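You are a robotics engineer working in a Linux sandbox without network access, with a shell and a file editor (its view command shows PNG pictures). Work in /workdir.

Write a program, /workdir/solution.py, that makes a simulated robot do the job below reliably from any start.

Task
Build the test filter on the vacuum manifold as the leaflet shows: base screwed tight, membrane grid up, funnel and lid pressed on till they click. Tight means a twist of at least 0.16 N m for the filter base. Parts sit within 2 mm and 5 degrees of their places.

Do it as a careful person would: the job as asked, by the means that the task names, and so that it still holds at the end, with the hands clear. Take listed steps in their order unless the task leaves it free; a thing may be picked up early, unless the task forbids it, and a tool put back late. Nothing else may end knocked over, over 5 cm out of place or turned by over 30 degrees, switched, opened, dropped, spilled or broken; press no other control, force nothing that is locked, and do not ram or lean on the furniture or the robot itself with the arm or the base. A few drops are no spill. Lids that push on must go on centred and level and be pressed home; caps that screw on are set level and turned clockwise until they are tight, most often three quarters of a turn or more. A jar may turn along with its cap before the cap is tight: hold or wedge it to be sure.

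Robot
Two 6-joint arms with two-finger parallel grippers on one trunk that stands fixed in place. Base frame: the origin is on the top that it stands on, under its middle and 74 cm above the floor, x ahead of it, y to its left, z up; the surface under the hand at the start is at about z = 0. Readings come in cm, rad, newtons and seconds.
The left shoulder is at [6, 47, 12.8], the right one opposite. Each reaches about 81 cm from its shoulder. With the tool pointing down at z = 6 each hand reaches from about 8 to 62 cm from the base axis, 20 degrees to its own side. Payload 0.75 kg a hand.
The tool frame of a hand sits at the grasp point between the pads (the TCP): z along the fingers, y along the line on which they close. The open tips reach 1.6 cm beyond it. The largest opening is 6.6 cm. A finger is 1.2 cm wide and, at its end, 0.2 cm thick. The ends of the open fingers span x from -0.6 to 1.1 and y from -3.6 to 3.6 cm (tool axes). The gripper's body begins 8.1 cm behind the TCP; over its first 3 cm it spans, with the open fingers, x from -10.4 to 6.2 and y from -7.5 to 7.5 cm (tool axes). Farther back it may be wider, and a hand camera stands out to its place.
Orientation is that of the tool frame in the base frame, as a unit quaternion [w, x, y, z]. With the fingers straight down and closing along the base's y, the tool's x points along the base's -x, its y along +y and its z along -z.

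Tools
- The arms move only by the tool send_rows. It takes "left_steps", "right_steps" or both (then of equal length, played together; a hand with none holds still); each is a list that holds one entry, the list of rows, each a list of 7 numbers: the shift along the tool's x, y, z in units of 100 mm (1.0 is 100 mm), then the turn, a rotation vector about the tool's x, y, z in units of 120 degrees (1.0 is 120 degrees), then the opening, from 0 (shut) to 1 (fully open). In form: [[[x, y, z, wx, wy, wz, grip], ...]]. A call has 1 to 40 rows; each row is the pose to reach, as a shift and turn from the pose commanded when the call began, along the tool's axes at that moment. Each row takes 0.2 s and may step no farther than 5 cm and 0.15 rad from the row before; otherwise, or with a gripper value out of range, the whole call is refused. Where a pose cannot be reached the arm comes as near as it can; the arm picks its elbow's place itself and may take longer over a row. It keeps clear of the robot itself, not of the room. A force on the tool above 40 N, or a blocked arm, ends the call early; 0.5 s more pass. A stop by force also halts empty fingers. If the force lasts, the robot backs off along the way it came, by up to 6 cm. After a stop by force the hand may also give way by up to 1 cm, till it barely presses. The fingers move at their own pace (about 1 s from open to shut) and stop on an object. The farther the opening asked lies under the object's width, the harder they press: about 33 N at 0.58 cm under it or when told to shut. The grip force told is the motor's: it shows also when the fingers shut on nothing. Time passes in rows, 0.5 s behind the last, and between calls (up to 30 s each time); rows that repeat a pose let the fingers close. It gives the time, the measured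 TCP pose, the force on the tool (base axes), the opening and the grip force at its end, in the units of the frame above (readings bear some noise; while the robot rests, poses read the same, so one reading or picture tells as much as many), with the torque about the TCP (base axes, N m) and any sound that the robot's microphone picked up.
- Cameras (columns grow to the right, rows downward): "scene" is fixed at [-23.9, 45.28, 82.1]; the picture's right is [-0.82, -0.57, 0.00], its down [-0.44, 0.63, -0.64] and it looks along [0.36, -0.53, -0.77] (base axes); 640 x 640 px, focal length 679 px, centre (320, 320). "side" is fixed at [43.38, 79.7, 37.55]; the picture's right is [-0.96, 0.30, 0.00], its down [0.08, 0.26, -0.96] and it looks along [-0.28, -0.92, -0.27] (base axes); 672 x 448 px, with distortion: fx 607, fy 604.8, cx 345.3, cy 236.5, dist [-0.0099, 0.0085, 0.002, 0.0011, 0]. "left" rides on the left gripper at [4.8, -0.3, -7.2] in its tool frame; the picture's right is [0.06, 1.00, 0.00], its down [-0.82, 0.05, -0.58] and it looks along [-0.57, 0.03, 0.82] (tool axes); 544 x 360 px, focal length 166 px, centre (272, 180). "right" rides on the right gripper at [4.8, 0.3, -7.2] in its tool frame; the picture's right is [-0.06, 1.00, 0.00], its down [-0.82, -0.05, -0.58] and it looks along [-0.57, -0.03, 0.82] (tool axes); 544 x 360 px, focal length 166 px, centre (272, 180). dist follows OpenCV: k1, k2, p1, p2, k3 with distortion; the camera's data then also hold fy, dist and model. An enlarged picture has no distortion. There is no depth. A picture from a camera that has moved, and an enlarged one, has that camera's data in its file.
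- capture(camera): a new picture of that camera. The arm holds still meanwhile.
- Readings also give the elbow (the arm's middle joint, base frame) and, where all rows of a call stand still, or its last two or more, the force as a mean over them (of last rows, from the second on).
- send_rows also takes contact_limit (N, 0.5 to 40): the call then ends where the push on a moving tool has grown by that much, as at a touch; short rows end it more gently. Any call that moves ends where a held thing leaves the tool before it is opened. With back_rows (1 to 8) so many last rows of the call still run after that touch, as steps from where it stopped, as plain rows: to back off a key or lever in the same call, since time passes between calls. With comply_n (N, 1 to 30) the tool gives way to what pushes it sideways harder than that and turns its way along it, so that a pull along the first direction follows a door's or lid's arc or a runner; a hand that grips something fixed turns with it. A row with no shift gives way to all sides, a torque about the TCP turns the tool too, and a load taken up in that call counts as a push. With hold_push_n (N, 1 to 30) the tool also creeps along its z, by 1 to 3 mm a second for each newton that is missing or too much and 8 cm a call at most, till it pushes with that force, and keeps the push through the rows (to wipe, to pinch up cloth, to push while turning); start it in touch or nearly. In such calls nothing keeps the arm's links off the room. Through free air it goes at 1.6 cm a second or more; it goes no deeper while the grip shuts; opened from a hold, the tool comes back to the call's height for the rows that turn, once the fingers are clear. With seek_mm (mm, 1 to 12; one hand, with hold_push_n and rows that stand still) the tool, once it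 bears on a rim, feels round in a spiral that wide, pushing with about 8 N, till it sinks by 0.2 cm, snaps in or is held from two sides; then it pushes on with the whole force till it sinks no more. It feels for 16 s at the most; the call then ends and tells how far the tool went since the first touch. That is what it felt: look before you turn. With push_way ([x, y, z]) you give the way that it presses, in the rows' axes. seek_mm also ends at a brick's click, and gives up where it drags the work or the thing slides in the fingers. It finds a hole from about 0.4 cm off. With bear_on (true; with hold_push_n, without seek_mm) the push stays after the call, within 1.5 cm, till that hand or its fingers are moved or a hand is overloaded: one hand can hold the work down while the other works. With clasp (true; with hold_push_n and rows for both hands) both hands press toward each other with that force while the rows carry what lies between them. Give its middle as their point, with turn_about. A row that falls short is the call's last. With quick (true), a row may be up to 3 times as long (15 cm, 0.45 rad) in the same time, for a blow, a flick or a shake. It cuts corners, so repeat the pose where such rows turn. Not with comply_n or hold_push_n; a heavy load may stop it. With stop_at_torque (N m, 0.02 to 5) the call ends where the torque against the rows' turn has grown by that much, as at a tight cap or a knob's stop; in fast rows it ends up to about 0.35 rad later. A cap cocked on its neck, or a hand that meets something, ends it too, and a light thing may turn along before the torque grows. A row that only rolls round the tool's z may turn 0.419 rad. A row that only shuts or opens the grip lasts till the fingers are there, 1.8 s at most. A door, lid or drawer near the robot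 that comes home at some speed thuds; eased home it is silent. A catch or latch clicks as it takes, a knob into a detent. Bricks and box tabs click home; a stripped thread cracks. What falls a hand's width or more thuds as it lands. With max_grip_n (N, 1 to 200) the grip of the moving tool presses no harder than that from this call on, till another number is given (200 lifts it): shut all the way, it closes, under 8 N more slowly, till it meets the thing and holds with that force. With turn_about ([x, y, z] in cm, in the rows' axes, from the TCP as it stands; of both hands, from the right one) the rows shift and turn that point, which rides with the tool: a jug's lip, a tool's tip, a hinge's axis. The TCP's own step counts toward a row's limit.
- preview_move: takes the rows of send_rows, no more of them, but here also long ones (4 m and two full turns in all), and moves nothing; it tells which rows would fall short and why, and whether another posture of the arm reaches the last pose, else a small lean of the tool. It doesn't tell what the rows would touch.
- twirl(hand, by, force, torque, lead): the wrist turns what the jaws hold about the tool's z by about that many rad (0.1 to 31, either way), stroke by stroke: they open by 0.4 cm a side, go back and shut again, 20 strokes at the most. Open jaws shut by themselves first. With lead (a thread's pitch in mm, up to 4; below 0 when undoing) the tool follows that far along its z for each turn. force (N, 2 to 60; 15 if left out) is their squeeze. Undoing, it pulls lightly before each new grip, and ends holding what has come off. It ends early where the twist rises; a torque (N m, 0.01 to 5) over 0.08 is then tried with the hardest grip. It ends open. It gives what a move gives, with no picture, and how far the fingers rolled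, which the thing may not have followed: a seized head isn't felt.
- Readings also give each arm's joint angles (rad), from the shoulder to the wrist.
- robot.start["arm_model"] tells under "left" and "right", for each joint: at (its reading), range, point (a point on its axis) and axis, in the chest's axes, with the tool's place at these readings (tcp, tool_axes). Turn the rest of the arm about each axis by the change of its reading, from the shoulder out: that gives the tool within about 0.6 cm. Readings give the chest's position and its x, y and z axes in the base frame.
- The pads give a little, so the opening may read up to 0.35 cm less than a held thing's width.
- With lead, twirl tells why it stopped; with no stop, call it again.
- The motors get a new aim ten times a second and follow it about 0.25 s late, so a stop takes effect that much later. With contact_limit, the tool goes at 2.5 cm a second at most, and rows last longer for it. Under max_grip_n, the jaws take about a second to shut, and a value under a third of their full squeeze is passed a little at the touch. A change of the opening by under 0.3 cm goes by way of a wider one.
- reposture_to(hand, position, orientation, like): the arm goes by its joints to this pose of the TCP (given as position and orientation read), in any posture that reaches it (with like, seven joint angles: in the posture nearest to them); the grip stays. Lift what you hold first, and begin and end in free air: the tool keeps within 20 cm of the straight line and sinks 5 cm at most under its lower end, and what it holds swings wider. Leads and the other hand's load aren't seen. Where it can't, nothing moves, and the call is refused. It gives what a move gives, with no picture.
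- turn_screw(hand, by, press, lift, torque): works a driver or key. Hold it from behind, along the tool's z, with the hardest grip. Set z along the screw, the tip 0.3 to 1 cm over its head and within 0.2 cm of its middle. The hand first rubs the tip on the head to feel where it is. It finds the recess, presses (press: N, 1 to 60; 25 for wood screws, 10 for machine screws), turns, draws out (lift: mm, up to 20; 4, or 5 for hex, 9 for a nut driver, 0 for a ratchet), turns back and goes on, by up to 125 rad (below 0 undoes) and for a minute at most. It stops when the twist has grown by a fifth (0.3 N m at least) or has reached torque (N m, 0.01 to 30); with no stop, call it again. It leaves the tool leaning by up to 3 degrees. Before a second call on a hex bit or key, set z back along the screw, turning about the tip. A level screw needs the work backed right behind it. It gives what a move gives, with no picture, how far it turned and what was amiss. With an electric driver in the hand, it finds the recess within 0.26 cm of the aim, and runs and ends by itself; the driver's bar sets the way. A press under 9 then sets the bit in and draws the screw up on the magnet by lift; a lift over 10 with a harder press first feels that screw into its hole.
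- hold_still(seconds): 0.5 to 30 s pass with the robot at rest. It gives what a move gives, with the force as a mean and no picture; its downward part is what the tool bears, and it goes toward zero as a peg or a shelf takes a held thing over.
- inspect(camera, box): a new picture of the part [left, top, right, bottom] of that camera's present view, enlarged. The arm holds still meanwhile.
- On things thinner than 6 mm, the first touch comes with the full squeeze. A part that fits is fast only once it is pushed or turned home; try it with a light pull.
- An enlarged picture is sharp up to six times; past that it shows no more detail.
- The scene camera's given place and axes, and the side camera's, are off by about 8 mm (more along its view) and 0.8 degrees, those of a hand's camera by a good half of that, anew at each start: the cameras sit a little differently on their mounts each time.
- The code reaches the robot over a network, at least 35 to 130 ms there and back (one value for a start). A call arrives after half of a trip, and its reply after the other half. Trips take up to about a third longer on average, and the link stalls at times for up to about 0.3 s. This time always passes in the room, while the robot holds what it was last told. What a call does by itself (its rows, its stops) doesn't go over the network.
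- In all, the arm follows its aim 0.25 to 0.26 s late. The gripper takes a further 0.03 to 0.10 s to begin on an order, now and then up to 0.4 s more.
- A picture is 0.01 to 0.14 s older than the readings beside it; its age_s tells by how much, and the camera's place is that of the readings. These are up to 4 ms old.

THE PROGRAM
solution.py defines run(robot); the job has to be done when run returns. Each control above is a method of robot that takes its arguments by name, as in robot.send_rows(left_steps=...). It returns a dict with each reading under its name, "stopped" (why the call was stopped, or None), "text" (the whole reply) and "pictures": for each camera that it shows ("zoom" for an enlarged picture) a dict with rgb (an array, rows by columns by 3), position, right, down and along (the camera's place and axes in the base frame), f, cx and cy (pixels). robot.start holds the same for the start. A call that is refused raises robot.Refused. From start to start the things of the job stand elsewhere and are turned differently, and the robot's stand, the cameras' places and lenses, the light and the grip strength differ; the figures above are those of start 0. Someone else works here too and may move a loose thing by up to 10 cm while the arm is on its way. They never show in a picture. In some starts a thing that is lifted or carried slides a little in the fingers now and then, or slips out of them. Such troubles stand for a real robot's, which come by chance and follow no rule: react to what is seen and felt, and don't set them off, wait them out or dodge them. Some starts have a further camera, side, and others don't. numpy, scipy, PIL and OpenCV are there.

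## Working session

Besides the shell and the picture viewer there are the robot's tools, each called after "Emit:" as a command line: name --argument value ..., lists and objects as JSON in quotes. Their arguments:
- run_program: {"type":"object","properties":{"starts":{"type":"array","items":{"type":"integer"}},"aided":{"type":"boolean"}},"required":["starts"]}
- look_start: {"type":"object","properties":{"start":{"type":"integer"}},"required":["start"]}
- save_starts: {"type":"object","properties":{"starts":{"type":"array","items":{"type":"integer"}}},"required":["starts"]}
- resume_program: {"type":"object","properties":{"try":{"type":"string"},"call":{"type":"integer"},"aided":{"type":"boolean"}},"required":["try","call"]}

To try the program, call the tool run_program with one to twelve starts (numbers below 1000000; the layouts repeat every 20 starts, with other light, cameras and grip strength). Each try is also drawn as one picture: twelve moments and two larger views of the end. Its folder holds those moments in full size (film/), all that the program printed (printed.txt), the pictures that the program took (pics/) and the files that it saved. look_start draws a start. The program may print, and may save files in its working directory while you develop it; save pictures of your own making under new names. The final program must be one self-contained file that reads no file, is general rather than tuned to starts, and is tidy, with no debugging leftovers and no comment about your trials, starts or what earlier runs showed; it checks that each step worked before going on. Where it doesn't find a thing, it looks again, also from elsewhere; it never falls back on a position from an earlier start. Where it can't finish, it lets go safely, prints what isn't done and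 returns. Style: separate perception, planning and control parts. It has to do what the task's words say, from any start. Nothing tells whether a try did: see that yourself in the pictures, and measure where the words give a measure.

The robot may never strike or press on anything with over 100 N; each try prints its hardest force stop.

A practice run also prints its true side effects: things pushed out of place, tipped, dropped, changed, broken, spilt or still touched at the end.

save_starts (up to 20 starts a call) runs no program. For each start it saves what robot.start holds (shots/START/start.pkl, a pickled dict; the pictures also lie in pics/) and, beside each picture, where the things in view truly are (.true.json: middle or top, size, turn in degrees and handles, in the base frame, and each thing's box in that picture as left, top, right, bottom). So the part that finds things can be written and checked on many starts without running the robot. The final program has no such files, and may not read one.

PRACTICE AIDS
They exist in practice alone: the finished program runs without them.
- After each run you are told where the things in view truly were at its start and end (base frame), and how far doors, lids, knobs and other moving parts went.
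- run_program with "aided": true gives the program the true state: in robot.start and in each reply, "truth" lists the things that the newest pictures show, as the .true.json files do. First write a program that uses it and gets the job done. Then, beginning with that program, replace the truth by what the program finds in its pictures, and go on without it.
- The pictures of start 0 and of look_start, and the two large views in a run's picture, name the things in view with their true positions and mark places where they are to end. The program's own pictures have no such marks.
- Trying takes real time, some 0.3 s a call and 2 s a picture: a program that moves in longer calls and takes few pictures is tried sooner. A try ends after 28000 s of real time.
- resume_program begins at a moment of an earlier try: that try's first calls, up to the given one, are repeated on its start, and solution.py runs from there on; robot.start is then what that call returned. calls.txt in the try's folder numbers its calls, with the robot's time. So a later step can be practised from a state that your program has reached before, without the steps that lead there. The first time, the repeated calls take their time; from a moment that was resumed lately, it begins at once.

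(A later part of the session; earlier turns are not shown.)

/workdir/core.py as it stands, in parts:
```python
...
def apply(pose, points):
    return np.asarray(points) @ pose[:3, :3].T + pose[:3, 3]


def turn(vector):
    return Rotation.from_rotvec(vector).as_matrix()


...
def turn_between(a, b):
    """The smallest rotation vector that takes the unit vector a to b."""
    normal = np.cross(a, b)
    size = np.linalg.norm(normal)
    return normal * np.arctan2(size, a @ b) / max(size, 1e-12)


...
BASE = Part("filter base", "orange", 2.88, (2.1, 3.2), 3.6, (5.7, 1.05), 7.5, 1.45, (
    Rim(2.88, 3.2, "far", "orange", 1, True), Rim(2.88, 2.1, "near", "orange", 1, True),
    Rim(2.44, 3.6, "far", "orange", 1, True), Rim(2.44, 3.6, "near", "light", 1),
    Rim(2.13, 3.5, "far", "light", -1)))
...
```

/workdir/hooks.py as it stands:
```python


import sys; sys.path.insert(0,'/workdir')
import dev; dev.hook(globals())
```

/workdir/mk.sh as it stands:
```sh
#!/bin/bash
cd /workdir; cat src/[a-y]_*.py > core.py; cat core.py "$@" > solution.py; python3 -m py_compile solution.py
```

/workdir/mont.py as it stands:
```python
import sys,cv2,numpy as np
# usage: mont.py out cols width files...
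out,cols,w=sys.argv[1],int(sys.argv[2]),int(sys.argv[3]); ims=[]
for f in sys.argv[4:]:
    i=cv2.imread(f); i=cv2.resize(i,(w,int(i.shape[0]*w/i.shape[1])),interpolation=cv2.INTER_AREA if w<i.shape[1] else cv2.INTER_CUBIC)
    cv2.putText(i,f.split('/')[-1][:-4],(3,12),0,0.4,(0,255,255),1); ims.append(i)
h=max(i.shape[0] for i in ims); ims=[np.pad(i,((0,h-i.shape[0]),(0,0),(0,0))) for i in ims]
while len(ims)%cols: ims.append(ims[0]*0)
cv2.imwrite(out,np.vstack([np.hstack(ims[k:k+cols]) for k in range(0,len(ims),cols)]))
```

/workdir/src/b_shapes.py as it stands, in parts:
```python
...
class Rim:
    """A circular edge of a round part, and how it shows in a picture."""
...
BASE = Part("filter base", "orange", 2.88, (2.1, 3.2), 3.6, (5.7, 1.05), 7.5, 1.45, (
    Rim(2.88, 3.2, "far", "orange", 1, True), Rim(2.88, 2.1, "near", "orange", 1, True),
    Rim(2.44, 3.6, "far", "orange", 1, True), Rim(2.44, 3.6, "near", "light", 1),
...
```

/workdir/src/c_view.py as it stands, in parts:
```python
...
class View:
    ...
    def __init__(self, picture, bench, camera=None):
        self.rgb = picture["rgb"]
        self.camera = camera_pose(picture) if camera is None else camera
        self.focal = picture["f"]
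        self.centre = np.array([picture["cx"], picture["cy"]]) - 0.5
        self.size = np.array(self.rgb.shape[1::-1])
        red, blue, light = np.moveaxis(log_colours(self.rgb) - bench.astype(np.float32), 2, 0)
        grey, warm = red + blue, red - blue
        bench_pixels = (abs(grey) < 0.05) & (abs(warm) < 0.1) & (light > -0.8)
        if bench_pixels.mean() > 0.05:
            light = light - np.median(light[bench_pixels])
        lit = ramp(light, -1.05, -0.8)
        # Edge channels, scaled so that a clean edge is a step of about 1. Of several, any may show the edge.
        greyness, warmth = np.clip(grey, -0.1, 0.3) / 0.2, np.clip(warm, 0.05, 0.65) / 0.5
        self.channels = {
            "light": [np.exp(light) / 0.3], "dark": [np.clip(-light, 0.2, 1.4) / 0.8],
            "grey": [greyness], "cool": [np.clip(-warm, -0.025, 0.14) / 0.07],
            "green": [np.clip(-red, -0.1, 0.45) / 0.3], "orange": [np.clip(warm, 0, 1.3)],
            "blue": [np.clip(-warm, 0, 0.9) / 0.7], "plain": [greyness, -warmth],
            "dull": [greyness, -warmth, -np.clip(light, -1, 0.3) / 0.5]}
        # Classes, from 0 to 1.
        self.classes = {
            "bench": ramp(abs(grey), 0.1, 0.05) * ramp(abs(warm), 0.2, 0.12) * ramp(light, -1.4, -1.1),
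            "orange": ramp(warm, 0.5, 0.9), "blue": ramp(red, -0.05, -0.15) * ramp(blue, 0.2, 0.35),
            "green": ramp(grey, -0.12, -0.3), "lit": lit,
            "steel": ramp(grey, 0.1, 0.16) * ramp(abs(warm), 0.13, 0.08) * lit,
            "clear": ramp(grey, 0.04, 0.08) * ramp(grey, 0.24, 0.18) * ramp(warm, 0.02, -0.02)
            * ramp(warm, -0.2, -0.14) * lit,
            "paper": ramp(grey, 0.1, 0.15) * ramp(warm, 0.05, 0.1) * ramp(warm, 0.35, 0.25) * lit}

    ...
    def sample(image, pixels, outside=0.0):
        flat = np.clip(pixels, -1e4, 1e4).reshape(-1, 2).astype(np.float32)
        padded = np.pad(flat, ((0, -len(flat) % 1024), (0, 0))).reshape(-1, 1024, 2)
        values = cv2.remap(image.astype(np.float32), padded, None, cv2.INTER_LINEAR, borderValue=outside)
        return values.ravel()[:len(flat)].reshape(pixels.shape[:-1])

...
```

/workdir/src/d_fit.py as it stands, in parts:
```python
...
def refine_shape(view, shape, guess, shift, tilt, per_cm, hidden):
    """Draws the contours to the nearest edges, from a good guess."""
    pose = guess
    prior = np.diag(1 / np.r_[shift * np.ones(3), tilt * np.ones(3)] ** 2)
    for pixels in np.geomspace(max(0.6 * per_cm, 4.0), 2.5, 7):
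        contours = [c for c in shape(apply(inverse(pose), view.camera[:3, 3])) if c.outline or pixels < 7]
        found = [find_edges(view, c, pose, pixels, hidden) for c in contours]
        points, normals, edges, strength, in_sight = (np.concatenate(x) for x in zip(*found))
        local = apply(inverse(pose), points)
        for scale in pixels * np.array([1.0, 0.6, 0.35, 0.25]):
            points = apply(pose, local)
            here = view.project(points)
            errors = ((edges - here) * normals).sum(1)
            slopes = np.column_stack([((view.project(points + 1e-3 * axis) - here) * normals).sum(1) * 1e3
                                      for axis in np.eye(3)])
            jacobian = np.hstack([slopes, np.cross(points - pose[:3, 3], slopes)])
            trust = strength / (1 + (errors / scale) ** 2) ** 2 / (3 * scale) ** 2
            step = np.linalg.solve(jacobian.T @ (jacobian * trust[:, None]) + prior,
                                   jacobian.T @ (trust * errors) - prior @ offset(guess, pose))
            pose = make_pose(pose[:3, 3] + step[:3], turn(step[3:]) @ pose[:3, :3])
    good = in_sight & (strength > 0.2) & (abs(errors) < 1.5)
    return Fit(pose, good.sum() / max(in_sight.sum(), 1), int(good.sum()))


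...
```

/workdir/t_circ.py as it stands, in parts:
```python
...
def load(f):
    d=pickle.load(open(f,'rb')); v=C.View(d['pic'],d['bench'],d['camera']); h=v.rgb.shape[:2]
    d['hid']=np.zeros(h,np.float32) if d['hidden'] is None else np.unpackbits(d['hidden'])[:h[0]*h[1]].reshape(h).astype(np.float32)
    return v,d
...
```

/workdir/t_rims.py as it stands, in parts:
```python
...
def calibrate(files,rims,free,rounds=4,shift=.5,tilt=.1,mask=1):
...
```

View /workdir/tmp/m.jpg

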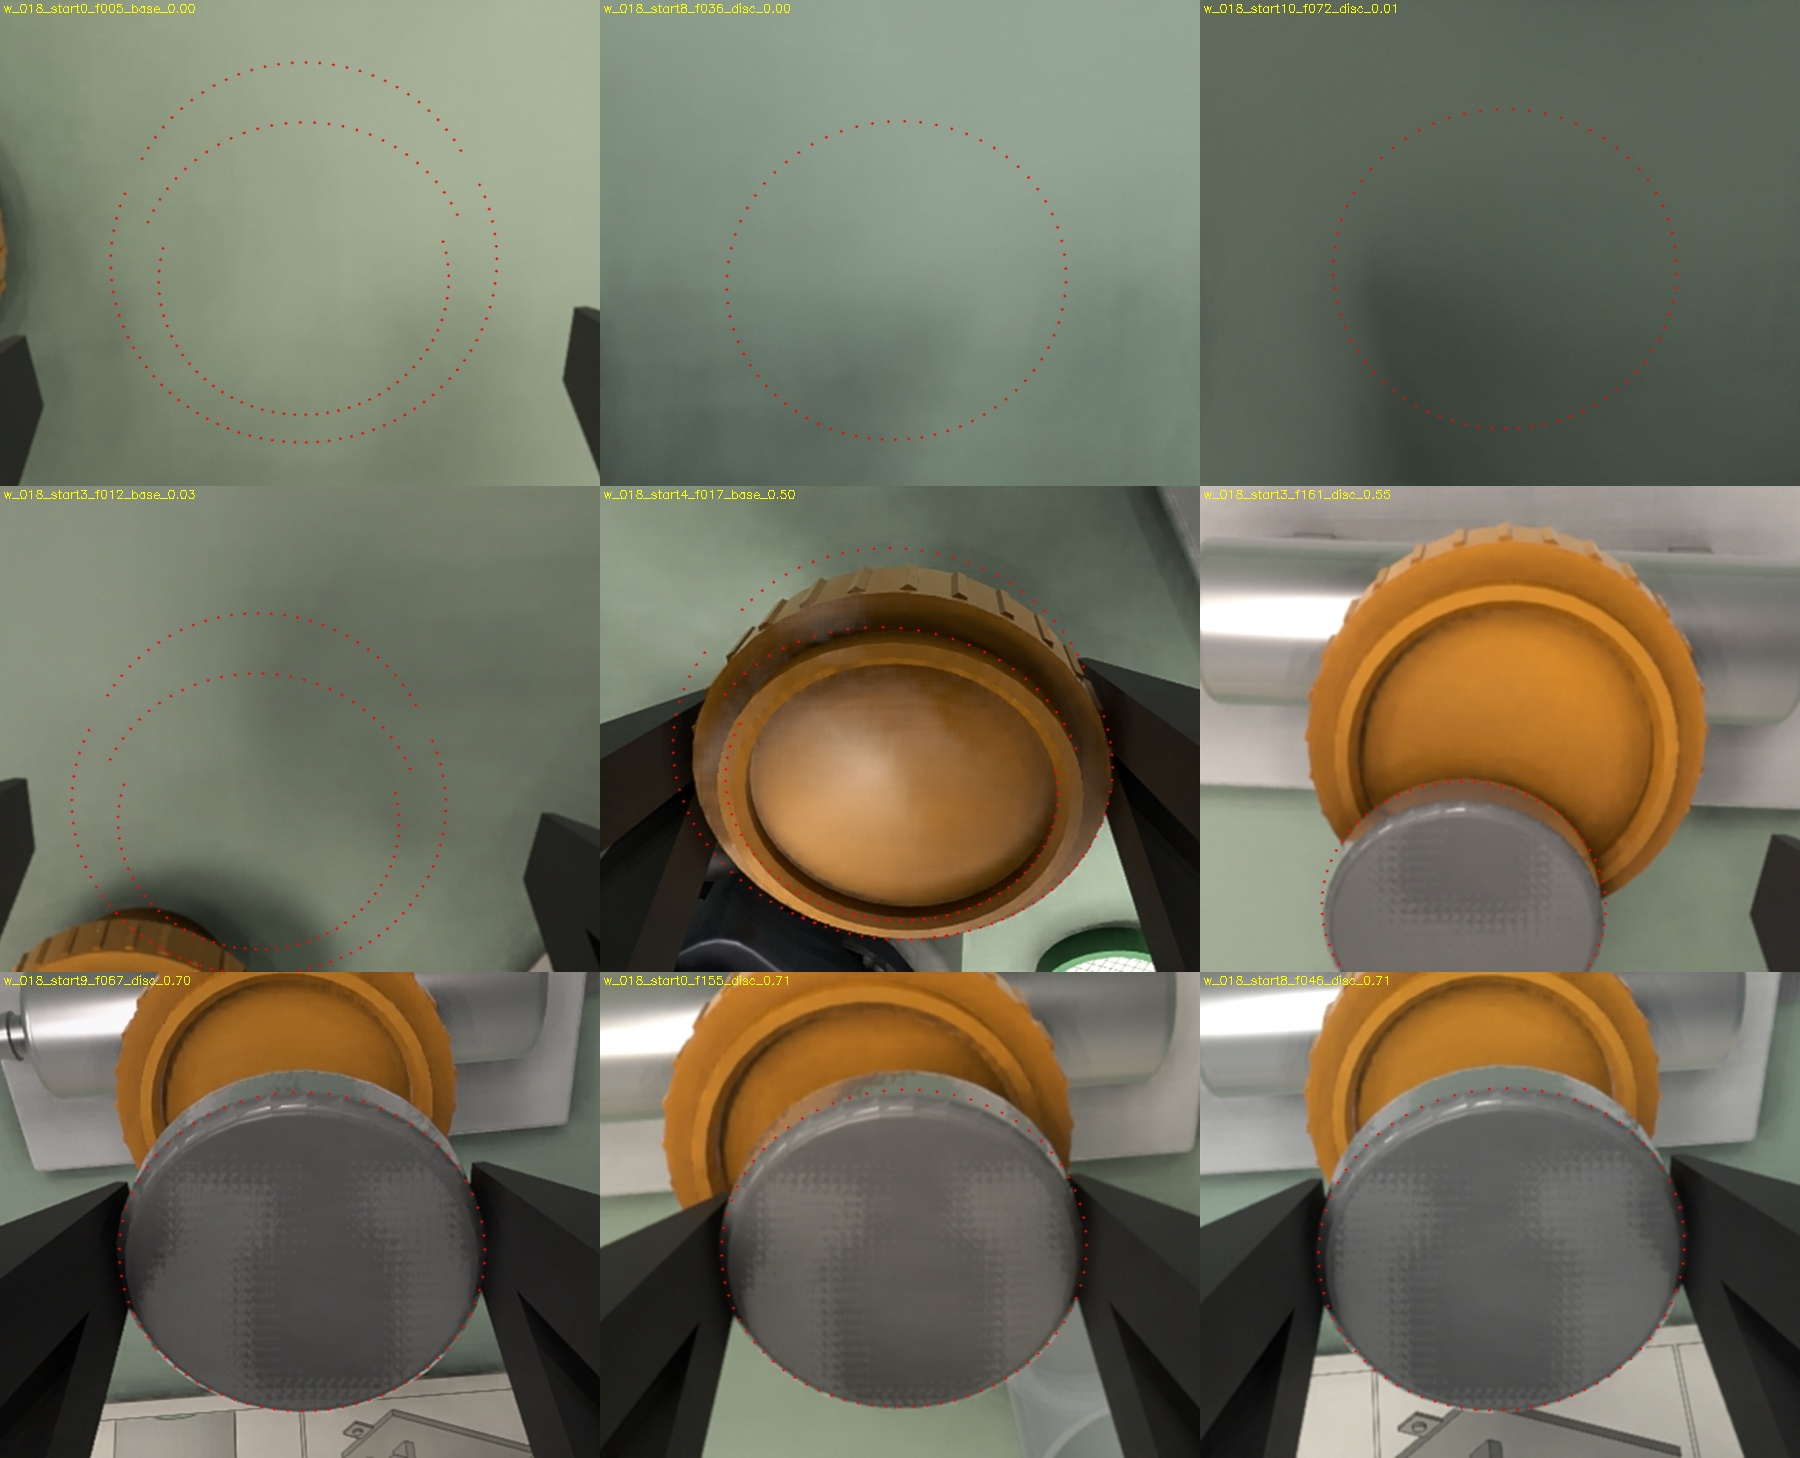

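```bash
cd /workdir; sed -i 's/np.geomspace(max(0.6 \* per_cm, 4.0), 2.5, 7)/np.geomspace(max(0.3 * per_cm, 4.0), 2.5, 6)/' src/d_fit.py;  for c in "np.clip(warm, 0, 1.3)" "np.clip(warm, 0, 0.9) \/ 0.7"; do sed -i "s/\"orange\": \[.*\],/\"orange\": [$c],/" src/c_view.py; ./mk.sh hooks.py; OMP_NUM_THREADS=1 python3 t_eval.py 'runs/018*/f*_base_*.pk'; done;  OMP_NUM_THREADS=1 python3 t_eval.py 'runs/018*/f*_disc_*.pk' 'runs/01[38]*/f*_ring_*.pk' 'runs/01[38]*/f*_funnel_*.pk' 'runs/01[38]*/f*_lid_*.pk' 'runs/018*/f*_manifold_*.pk'
```

```text
('base', 'aim') 207 old [0.85 0.89 0.92] new [0.86 0.89 0.92] <.5: 2 -> 2 t 0.04
('base', 'find_on_stack') 41 old [0.34 0.9  0.93] new [0.9  0.91 0.93] <.5: 2 -> 0 t 0.02
('base', 'measure_hold') 88 old [0.26 0.27 0.92] new [0.49 0.72 0.93] <.5: 13 -> 3 t 0.04
('base', 'pick_up') 18 old [0.82 0.87 0.9 ] new [0.87 0.89 0.92] <.5: 0 -> 0 t 0.05
('base', 'aim') 207 old [0.85 0.89 0.92] new [0.7  0.74 0.88] <.5: 2 -> 2 t 0.07
('base', 'find_on_stack') 41 old [0.34 0.9  0.93] new [0.89 0.9  0.92] <.5: 2 -> 0 t 0.03
('base', 'measure_hold') 88 old [0.26 0.27 0.92] new [0.72 0.75 0.91] <.5: 13 -> 0 t 0.05
('base', 'pick_up') 18 old [0.82 0.87 0.9 ] new [0.83 0.83 0.89] <.5: 0 -> 0 t 0.09
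('disc', 'aim') 65 old [0.22 0.85 0.93] new [0.24 0.87 0.95] <.5: 2 -> 2 t 0.03
('disc', 'find_on_stack') 3 old [0.04 0.15 0.68] new [0.36 0.46 0.99] <.5: 1 -> 1 t 0.04
('disc', 'measure_hold') 327 old [0.26 0.38 0.76] new [0.71 0.78 0.93] <.5: 38 -> 0 t 0.04
('disc', 'pick_up') 19 old [0.45 0.78 0.99] new [0.94 0.97 0.99] <.5: 2 -> 0 t 0.02
('funnel', 'aim') 72 old [0.44 0.53 0.81] new [0.74 0.77 0.85] <.5: 6 -> 0 t 0.11
('funnel', 'check_hold') 44 old [0.28 0.33 0.52] new [0.59 0.65 0.72] <.5: 18 -> 0 t 0.13
('funnel', 'find_on_stack') 16 old [0.88 0.89 0.94] new [0.88 0.89 0.94] <.5: 0 -> 0 t 0.05
('funnel', 'install') 2 old [0.48 0.48 0.5 ] new [0.85 0.86 0.89] <.5: 1 -> 0 t 0.08
('funnel', 'measure_hold') 26 old [0.3  0.33 0.74] new [0.65 0.69 0.76] <.5: 5 -> 0 t 0.15
('funnel', 'pick') 6 old [0.41 0.48 0.68] new [0.77 0.78 0.8 ] <.5: 1 -> 0 t 0.14
('funnel', 'pick_up') 3 old [0.78 0.79 0.83] new [0.78 0.79 0.83] <.5: 0 -> 0 t 0.15
('lid', 'aim') 17 old [0.88 0.91 0.95] new [0.88 0.91 0.95] <.5: 0 -> 0 t 0.02
('lid', 'check_hold') 27 old [0.84 0.97 1.  ] new [0.84 0.97 1.  ] <.5: 0 -> 0 t 0.02
('lid', 'find_on_stack') 1 old [1. 1. 1.] new [1. 1. 1.] <.5: 0 -> 0 t 0.02
('lid', 'install') 2 old [0.99 0.99 1.  ] new [0.99 0.99 1.  ] <.5: 0 -> 0 t 0.02
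('lid', 'measure_hold') 6 old [0.91 0.95 1.  ] new [0.91 0.95 1.  ] <.5: 0 -> 0 t 0.02
('lid', 'pick') 4 old [0.95 0.95 0.96] new [0.95 0.95 0.96] <.5: 0 -> 0 t 0.02
('lid', 'pick_up') 1 old [0.99 0.99 0.99] new [0.99 0.99 0.99] <.5: 0 -> 0 t 0.02
('manifold', 'measure_seat') 445 old [0.76 0.91 1.  ] new [0.76 0.91 1.  ] <.5: 0 -> 0 t 0.03
('manifold', 'prepare') 12 old [0.94 1.   1.  ] new [0.94 1.   1.  ] <.5: 0 -> 0 t 0.02
('ring', 'aim') 25 old [0.81 0.89 0.98] new [0.81 0.89 0.98] <.5: 0 -> 0 t 0.03
('ring', 'check_hold') 26 old [0.93 0.97 0.99] new [0.92 0.97 0.99] <.5: 0 -> 0 t 0.02
('ring', 'find_on_stack') 2 old [0.9  0.9  0.92] new [0.9  0.9  0.92] <.5: 0 -> 0 t 0.06
('ring', 'install') 4 old [0.86 0.87 0.89] new [0.88 0.88 0.9 ] <.5: 0 -> 0 t 0.06
('ring', 'measure_hold') 14 old [0.88 0.96 0.99] new [0.88 0.96 0.99] <.5: 0 -> 0 t 0.02
('ring', 'pick') 5 old [0.9  0.91 0.94] new [0.9  0.91 0.94] <.5: 0 -> 0 t 0.02
('ring', 'pick_up') 3 old [0.58 0.64 0.97] new [0.93 0.94 0.97] <.5: 0 -> 0 t 0.03
```

```bash
cd /workdir; cat bundle.py; sed -i "s/\"orange\": \[.*\],/\"orange\": [warmth],/; s/np.clip(warm, 0.05, 0.65) \/ 0.5/np.clip(warm, 0.05, 0.8) \/ 0.6/" src/c_view.py; ./mk.sh hooks.py; python3 - <<'E'
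import glob,random,numpy as np,core as C,pickle
from t_rims import calibrate
random.seed(1)
fs=[f for f in glob.glob('runs/018*/f*_base_*.pk')]
fs=[f for f in random.sample(fs,70) if pickle.load(open(f,'rb'))['support']>.8]
r,items,poses,sup=calibrate(fs,C.BASE.rims,[(.1,.1),(.1,.1),(.1,.1),(.001,.001),(.1,.1)])
print(np.percentile(sup,[2,10,50]))
E
```

```text
from lib import *
import core as C
from scipy.optimize import least_squares
def mount(r,h):
    s=load_start(int(r.split('start')[-1])%20)[0]; return C.inverse(C.make_pose(s[h+'_position'],qmat(s[h+'_orientation'])))@C.camera_pose(s['pictures'][h])
def bundle(items,shape,x0,sx,shift,tilt,search,rounds=3,names=None):
    """items: [view,guess,hidden]; shape(x)->fn(eye). Schur-free: eliminate poses linearly."""
    x=np.array(x0,float); sx=np.array(sx,float); poses=[i[1] for i in items]
    for it in range(rounds):
        H=np.diag(1/sx**2); g=-(x-x0)/sx**2; sup=[]
        for k,(v,g0,hid) in enumerate(items):
            hid=np.zeros(v.rgb.shape[:2],np.float32) if hid is None else hid
            f=C.fit_shape(v,shape(x),g0 if it==0 else poses[k],shift,tilt,search if it==0 else 0,hid); poses[k]=P=f.pose; sup.append(f.support)
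            if f.support<0.35: continue
            eye=C.apply(C.inverse(P),v.camera[:3,3]); cs=shape(x)(eye)
            pts,n,e,st,_=(np.concatenate(a) for a in zip(*[C.find_edges(v,c,P,5,hid) for c in cs]))
            here=v.project(pts); r=((e-here)*n).sum(1); w=st/(1+(r/1.5)**2)**2/9
            sl=np.column_stack([((v.project(pts+1e-3*a)-here)*n).sum(1)*1e3 for a in np.eye(3)]); J=np.hstack([sl,np.cross(pts-P[:3,3],sl)])
            Jx=[]
            for j in range(len(x)):
                y=x.copy(); y[j]+=1e-5; q=np.vstack([c.points for c in shape(y)(eye)])
                Jx.append(((v.project(C.apply(P,q))-here)*n).sum(1)/1e-5 if len(q)==len(pts) else 0*r)
            Jx=np.array(Jx).T; pr=np.diag(1/np.repeat([shift,tilt],3)**2); dr=np.r_[P[:3,3]-g0[:3,3],C.turn_vector(P[:3,:3]@g0[:3,:3].T)]
            A=J.T@(J*w[:,None])+pr; B=J.T@(Jx*w[:,None]); a=J.T@(w*r)-pr@dr
            H+=Jx.T@(Jx*w[:,None])-B.T@np.linalg.solve(A,B); g+=Jx.T@(w*r)-B.T@np.linalg.solve(A,a)
        x=x+np.linalg.solve(H,g)
    print('x',np.round(x,3).tolist(),'sd',np.round(np.sqrt(np.diag(np.linalg.inv(H))),3).tolist()); print('support',np.round(np.percentile(sup,[0,10,50,90]),2))
    return x,poses,sup
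FING=pickle.load(open('/workdir/tmp/fing.pk','rb'))
def hand_item(r,h,n):
    d=L(f'{r}/{n}.pkl'); p=d['pic']; M=mount(r,h); cam=C.inverse(FING[r,h])@M
    v=C.View(p,C.bench_colour(L(f'{r}/wide_{h}.pkl')['pic']['rgb']),cam); T=C.camera_pose(p)@C.inverse(M)
    return v,T,C.cover(v,C.finger_bodies(6.6)),d
x [2.907, 3.15, 2.901, 2.142, 2.458, 3.566, 2.44, 3.6, 2.124, 3.433] sd [0.005, 0.022, 0.006, 0.026, 0.061, 0.056, 0.001, 0.001, 0.004, 0.019]
support [0.9  0.92 0.94 0.96]
  Rim(2.907, 3.150, 'far', 'orange', 1, True) 0.96
  Rim(2.901, 2.142, 'near', 'orange', 1, True) 0.77
  Rim(2.458, 3.566, 'far', 'orange', 1, True) 0.99
  Rim(2.440, 3.600, 'near', 'light', 1, False) 0.99
  Rim(2.124, 3.433, 'far', 'light', -1, False) 1.00
[0.92 0.92 0.94]
```

```bash
cd /workdir; python3 - <<'E'
p='src/b_shapes.py'; s=open(p).read()
a=s.index('    Rim(2.88, 3.2'); b=s.index('DISC =')
s=s[:a]+'''    Rim(2.91, 3.15, "far", "orange", 1, True), Rim(2.9, 2.14, "near", "orange", 1, True),
    Rim(2.46, 3.57, "far", "orange", 1, True), Rim(2.44, 3.6, "near", "light", 1),
    Rim(2.125, 3.43, "far", "light", -1)))
'''+s[b:]
open(p,'w').write(s)
E
./mk.sh hooks.py
cat > t_bias.py <<'E'
"""vision error against truth for fits near the stack"""
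import pickle,sys,numpy as np,core as C
np.set_printoptions(precision=2,suppress=True,linewidth=150)
R=pickle.load(open('tmp/R.pk','rb')); M={}
for r in R:
    if r['what']=='manifold': M.setdefault(r['f'].split('/')[1],[]).append(r)
out={}
for r in R:
    if r['what']=='manifold' or not r['truth'] or r['sup']<.55: continue
    run=r['f'].split('/')[1]; t=r['truth']
    ms=[m for m in M.get(run,[]) if abs(m['call']-r['call'])<=2 and np.abs(m['tool']-r['tool']).max()<.03]
    if not ms or t['foot_top_z'][0]<7: continue
    m=ms[0]['pose']; c=np.array(t['centre'][:2]); x0=np.array([18 if c[0]>15 else 12,5*np.sign(c[1])])
    Rm=C.turn(C.turn_between(C.UP,m[:3,2])); part=[p for p in C.PARTS if p.name.endswith(r['what'])][0]
    mid=C.apply(r['pose'],[0,0,part.height/2]); e=Rm.T@(mid-m[:3,3])-np.r_[c-x0,t['centre'][2]]
    tl=np.degrees(Rm.T@r['pose'][:3,2])[:2]
    ctx='stack' if 'hold' not in r['ctx'] else 'hand'
    if np.linalg.norm(c-x0)<.6 and t['foot_top_z'][0]<part.seat+part.entry+1.5: out.setdefault((r['what'],ctx),{}).setdefault(run,[]).append(np.r_[e,tl,t['tilt']])
for k,v in sorted(out.items()):
    a=np.vstack([np.median(x,0) for x in v.values()]); print(k,len(a),'mean',a.mean(0),'sd',a.std(0))
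    if k[0] in sys.argv[1:]:
        for run,x in v.items(): print('    ',run,len(x),np.median(x,0),np.std(x,0))
E
OMP_NUM_THREADS=1 python3 t_eval.py 'runs/018*/f*_base_*.pk' 'runs/018*/f*_disc_*.pk' 'runs/01[38]*/f*_ring_*.pk' 'runs/01[38]*/f*_funnel_*.pk' 'runs/01[38]*/f*_lid_*.pk' 'runs/01[38]*/f*_manifold_*.pk' | grep -E "base|disc"; python3 t_bias.py disc funnel
```

```text
('base', 'aim') 207 old [0.85 0.89 0.92] new [0.9  0.93 0.95] <.5: 2 -> 2 t 0.02
('base', 'find_on_stack') 41 old [0.34 0.9  0.93] new [0.92 0.94 0.95] <.5: 2 -> 0 t 0.02
('base', 'measure_hold') 88 old [0.26 0.27 0.92] new [0.84 0.86 0.95] <.5: 13 -> 0 t 0.03
('base', 'pick_up') 18 old [0.82 0.87 0.9 ] new [0.91 0.92 0.94] <.5: 0 -> 0 t 0.02
('disc', 'aim') 65 old [0.22 0.85 0.93] new [0.24 0.87 0.95] <.5: 2 -> 2 t 0.03
('disc', 'find_on_stack') 3 old [0.04 0.15 0.68] new [0.35 0.46 0.97] <.5: 1 -> 1 t 0.04
('disc', 'measure_hold') 327 old [0.26 0.38 0.76] new [0.71 0.77 0.93] <.5: 38 -> 0 t 0.04
('disc', 'pick_up') 19 old [0.45 0.78 0.99] new [0.94 0.97 0.99] <.5: 2 -> 0 t 0.02
('base', 'hand') 11 mean [ 0.05  0.06  0.04 -0.18  0.05  0.14] sd [0.03 0.06 0.03 0.13 0.12 0.31]
('base', 'stack') 11 mean [ 0.07  0.03  0.02  0.16 -0.01  0.  ] sd [0.02 0.02 0.03 0.14 0.03 0.  ]
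('disc', 'hand') 6 mean [-0.01  0.01  0.04 -0.33 -0.23  1.08] sd [0.02 0.1  0.02 0.09 0.3  0.45]
     018_start0 62 [ 0.    0.05  0.04 -0.32 -0.39  2.  ] [0.13 0.03 0.12 0.6  0.58 1.02]
     018_start11 4 [-0.03  0.06  0.06 -0.42 -0.19  0.5 ] [0.01 0.04 0.04 0.6  0.41 0.5 ]
     018_start14 5 [-0.02 -0.21  0.04 -0.15  0.12  1.  ] [0.03 0.13 0.04 0.22 0.44 0.4 ]
     018_start3 46 [ 0.03  0.08  0.   -0.38  0.14  1.  ] [0.04 0.04 0.06 0.31 0.47 1.19]
     018_start5 70 [-0.02  0.06  0.05 -0.34 -0.35  1.  ] [0.03 0.05 0.03 0.46 0.49 0.63]
     018_start6 67 [-0.01  0.01  0.07 -0.36 -0.73  1.  ] [0.1  0.04 0.1  0.49 0.36 1.14]
('disc', 'stack') 1 mean [-0.03  0.04  0.21 -0.05  0.21  0.  ] sd [0. 0. 0. 0. 0. 0.]
     018_start14 1 [-0.03  0.04  0.21 -0.05  0.21  0.  ] [0. 0. 0. 0. 0. 0.]
('funnel', 'hand') 5 mean [-0.01  0.01  0.03  0.38 -0.12  0.8 ] sd [0.05 0.07 0.05 0.18 0.19 0.75]
     013_start0 10 [ 0.04  0.05  0.    0.59 -0.32  1.  ] [0.02 0.04 0.02 0.16 0.6  0.49]
     013_start14 9 [ 0.02  0.05  0.02  0.55 -0.14  1.  ] [0.03 0.03 0.03 0.21 0.34 0.57]
     013_start7 9 [-0.1  -0.13  0.13  0.42 -0.07  2.  ] [0.07 0.04 0.08 1.22 0.21 1.34]
     018_start11 4 [ 0.02  0.06  0.01  0.11 -0.29  0.  ] [0.01 0.02 0.02 0.14 0.33 0.43]
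     018_start14 11 [-0.02  0.04  0.02  0.23  0.2   0.  ] [0.02 0.04 0.02 0.27 0.5  0.48]
('funnel', 'stack') 4 mean [0.02 0.06 0.1  0.52 0.21 0.  ] sd [0.02 0.02 0.02 0.08 0.09 0.  ]
     013_start0 1 [0.02 0.05 0.11 0.55 0.13 0.  ] [0. 0. 0. 0. 0. 0.]
     013_start14 1 [0.02 0.07 0.11 0.4  0.23 0.  ] [0. 0. 0. 0. 0. 0.]
     018_start11 3 [0.04 0.08 0.07 0.61 0.35 0.  ] [0.   0.01 0.03 0.04 0.02 0.  ]
     018_start14 19 [-0.01  0.03  0.11  0.52  0.13  0.  ] [0.01 0.02 0.01 0.03 0.05 0.  ]
('lid', 'hand') 3 mean [ 0.19  0.06 -0.14  0.08 -0.25  1.  ] sd [0.05 0.04 0.   0.1  0.35 0.  ]
('lid', 'stack') 3 mean [ 0.18  0.01 -0.16  0.83 -0.18  0.  ] sd [0.02 0.03 0.05 0.28 0.05 0.  ]
('ring', 'hand') 6 mean [ 0.07  0.05 -0.06 -0.33 -0.03  0.33] sd [0.04 0.06 0.04 0.2  0.2  0.47]
('ring', 'stack') 5 mean [ 0.1   0.05 -0.04 -0.52  0.11  0.  ] sd [0.04 0.03 0.03 0.12 0.09 0.  ]
```

```bash
cd /workdir; python3 t_bias.py base | head -26; python3 - <<'E'
from t_circ import *
import glob,random
random.seed(0)
for pat in ('manifold_measure_seat','base_aim','manifold_prepare'):
  o=[]
  for f in random.sample(glob.glob(f'runs/018*/f*{pat}.pk'),10):
    v,d=load(f); L=np.log(v.rgb.astype(np.float32)+8)
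    g=lambda a:np.hypot(cv2.Sobel(cv2.GaussianBlur(a,(0,0),1.5),-1,1,0),cv2.Sobel(cv2.GaussianBlur(a,(0,0),1.5),-1,0,1))
    a=g(L[...,1]); b=g(L[...,0]-L[...,1])+g(L[...,2]-L[...,1])
    c=cv2.matchTemplate(b,a[3:-3,3:-3],cv2.TM_CCOEFF_NORMED); j,i=np.unravel_index(c.argmax(),c.shape)
    sp=lambda l,m,r:.5*(l-r)/(l-2*m+r)
    o.append((i-3+sp(*c[j,i-1:i+2]),j-3+sp(*c[j-1:j+2,i]),v.focal/166))
  print(pat,np.mean(o,0).round(2),np.std(o,0).round(2))
print({k:(x if k!='rgb' else x.shape) for k,x in d['pic'].items()})
E
```

```text
('base', 'hand') 11 mean [ 0.05  0.06  0.04 -0.18  0.05  0.14] sd [0.03 0.06 0.03 0.13 0.12 0.31]
     018_start0 3 [ 0.11  0.12 -0.03  0.01  0.05  0.  ] [0.01 0.03 0.02 0.17 0.16 0.47]
     018_start10 4 [ 0.09 -0.03  0.03 -0.15  0.06  0.  ] [0.03 0.02 0.03 0.17 0.14 0.43]
     018_start11 4 [ 0.05  0.16  0.03 -0.02  0.02  0.5 ] [0.02 0.02 0.03 0.15 0.23 0.5 ]
     018_start14 4 [ 0.03  0.05  0.01 -0.24  0.16  0.  ] [0.01 0.02 0.03 0.08 0.12 0.  ]
     018_start2 4 [ 0.02  0.05  0.07 -0.37 -0.22  0.  ] [0.04 0.03 0.01 0.23 0.17 0.  ]
     018_start3 4 [ 0.06  0.1   0.03 -0.23  0.19  0.  ] [0.02 0.04 0.02 0.17 0.17 0.43]
     018_start5 4 [ 0.04  0.1   0.07 -0.18  0.11  0.  ] [0.03 0.04 0.03 0.07 0.22 0.43]
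     018_start6 4 [ 0.03  0.05  0.07 -0.06  0.16  0.  ] [0.04 0.02 0.02 0.06 0.15 0.  ]
     018_start7 4 [-0.    0.06  0.07 -0.35 -0.16  0.  ] [0.03 0.01 0.03 0.19 0.24 0.43]
     018_start8 4 [ 0.06  0.04 -0.   -0.1   0.07  0.  ] [0.04 0.03 0.03 0.1  0.07 0.  ]
     018_start9 4 [ 0.02 -0.09  0.04 -0.33  0.14  1.  ] [0.04 0.02 0.02 0.11 0.22 0.43]
('base', 'stack') 11 mean [ 0.07  0.03  0.02  0.16 -0.01  0.  ] sd [0.02 0.02 0.03 0.14 0.03 0.  ]
     018_start0 5 [ 0.09  0.06  0.01  0.31 -0.02  0.  ] [0.   0.01 0.02 0.02 0.04 0.  ]
     018_start10 13 [ 0.06  0.03  0.02 -0.01 -0.01  0.  ] [0.01 0.01 0.03 0.04 0.07 0.  ]
     018_start11 5 [0.07 0.06 0.03 0.11 0.06 0.  ] [0.   0.02 0.02 0.04 0.03 0.  ]
     018_start14 7 [ 0.05  0.02 -0.    0.19 -0.03  0.  ] [0.01 0.01 0.02 0.08 0.1  0.  ]
     018_start2 1 [ 0.05  0.02  0.02  0.21 -0.01  0.  ] [0. 0. 0. 0. 0. 0.]
     018_start3 7 [ 0.09  0.07 -0.01  0.45  0.03  0.  ] [0.01 0.02 0.02 0.05 0.07 0.  ]
     018_start5 5 [ 0.05  0.05  0.07 -0.1  -0.05  0.  ] [0.02 0.01 0.01 0.08 0.02 0.  ]
     018_start6 11 [ 0.07  0.02  0.05  0.14 -0.03  0.  ] [0.01 0.01 0.02 0.07 0.02 0.  ]
     018_start7 1 [ 0.05 -0.    0.03  0.13 -0.02  0.  ] [0. 0. 0. 0. 0. 0.]
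     018_start8 5 [ 0.09  0.04  0.02  0.19 -0.    0.  ] [0.01 0.   0.02 0.1  0.04 0.  ]
     018_start9 7 [ 0.07  0.03 -0.04  0.08  0.02  0.  ] [0.01 0.01 0.03 0.05 0.06 0.  ]
('disc', 'hand') 6 mean [-0.01  0.01  0.04 -0.33 -0.23  1.08] sd [0.02 0.1  0.02 0.09 0.3  0.45]
('disc', 'stack') 1 mean [-0.03  0.04  0.21 -0.05  0.21  0.  ] sd [0. 0. 0. 0. 0. 0.]
manifold_measure_seat [0.07 0.01 2.71] [0.13 0.13 0.28]
base_aim [ 0.01 -0.12  3.06] [0.09 0.09 0.34]
manifold_prepare [0.02 0.   2.97] [0.16 0.3  0.2 ]
{'position': array([14.68,  4.74, 28.02]), 'right': array([-0.057 ,  0.9983,  0.0094]), 'down': array([0.8131, 0.0409, 0.5806]), 'along': array([ 0.5793,  0.0408, -0.8141]), 'f': 501.4, 'cx': 235.7, 'cy': 471.6, 'age_s': 0.027, 'rgb': (360, 544, 3)}
```

```bash
cd /workdir; ls; wc -l src/*.py; cat mk.sh; cat lg
```

```text
__pycache__
build.sh
bundle.py
core.py
dev.py
exp1.py
exp2.py
exp3.py
hooks.py
hough.py
lg
lib.py
mk.sh
mont.py
pics
runs
shots
solution.py
src
start0
t_axis.py
t_bias.py
t_circ.py
t_coarse.py
t_eval.py
t_fing.py
t_lay.py
t_nip.py
t_parts.py
t_plate.py
t_plot.py
t_relay.py
t_rims.py
t_truth.py
tmp
   86 src/a_base.py
   61 src/b_shapes.py
  179 src/c_view.py
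  199 src/d_fit.py
  205 src/e_plan.py
  149 src/f_arm.py
  359 src/g_job.py
 1238 total
#!/bin/bash
cd /workdir; cat src/[a-y]_*.py > core.py; cat core.py "$@" > solution.py; python3 -m py_compile solution.py
#!/bin/bash
# brief log: ./lg runs/NNN_startS [extra-regex]
grep -aE "=====|!!!|PLACED|heard|STOP|END|put_down|twirl|${2:-zzzz}" $1/log.txt | cut -c1-${W:-170}
```

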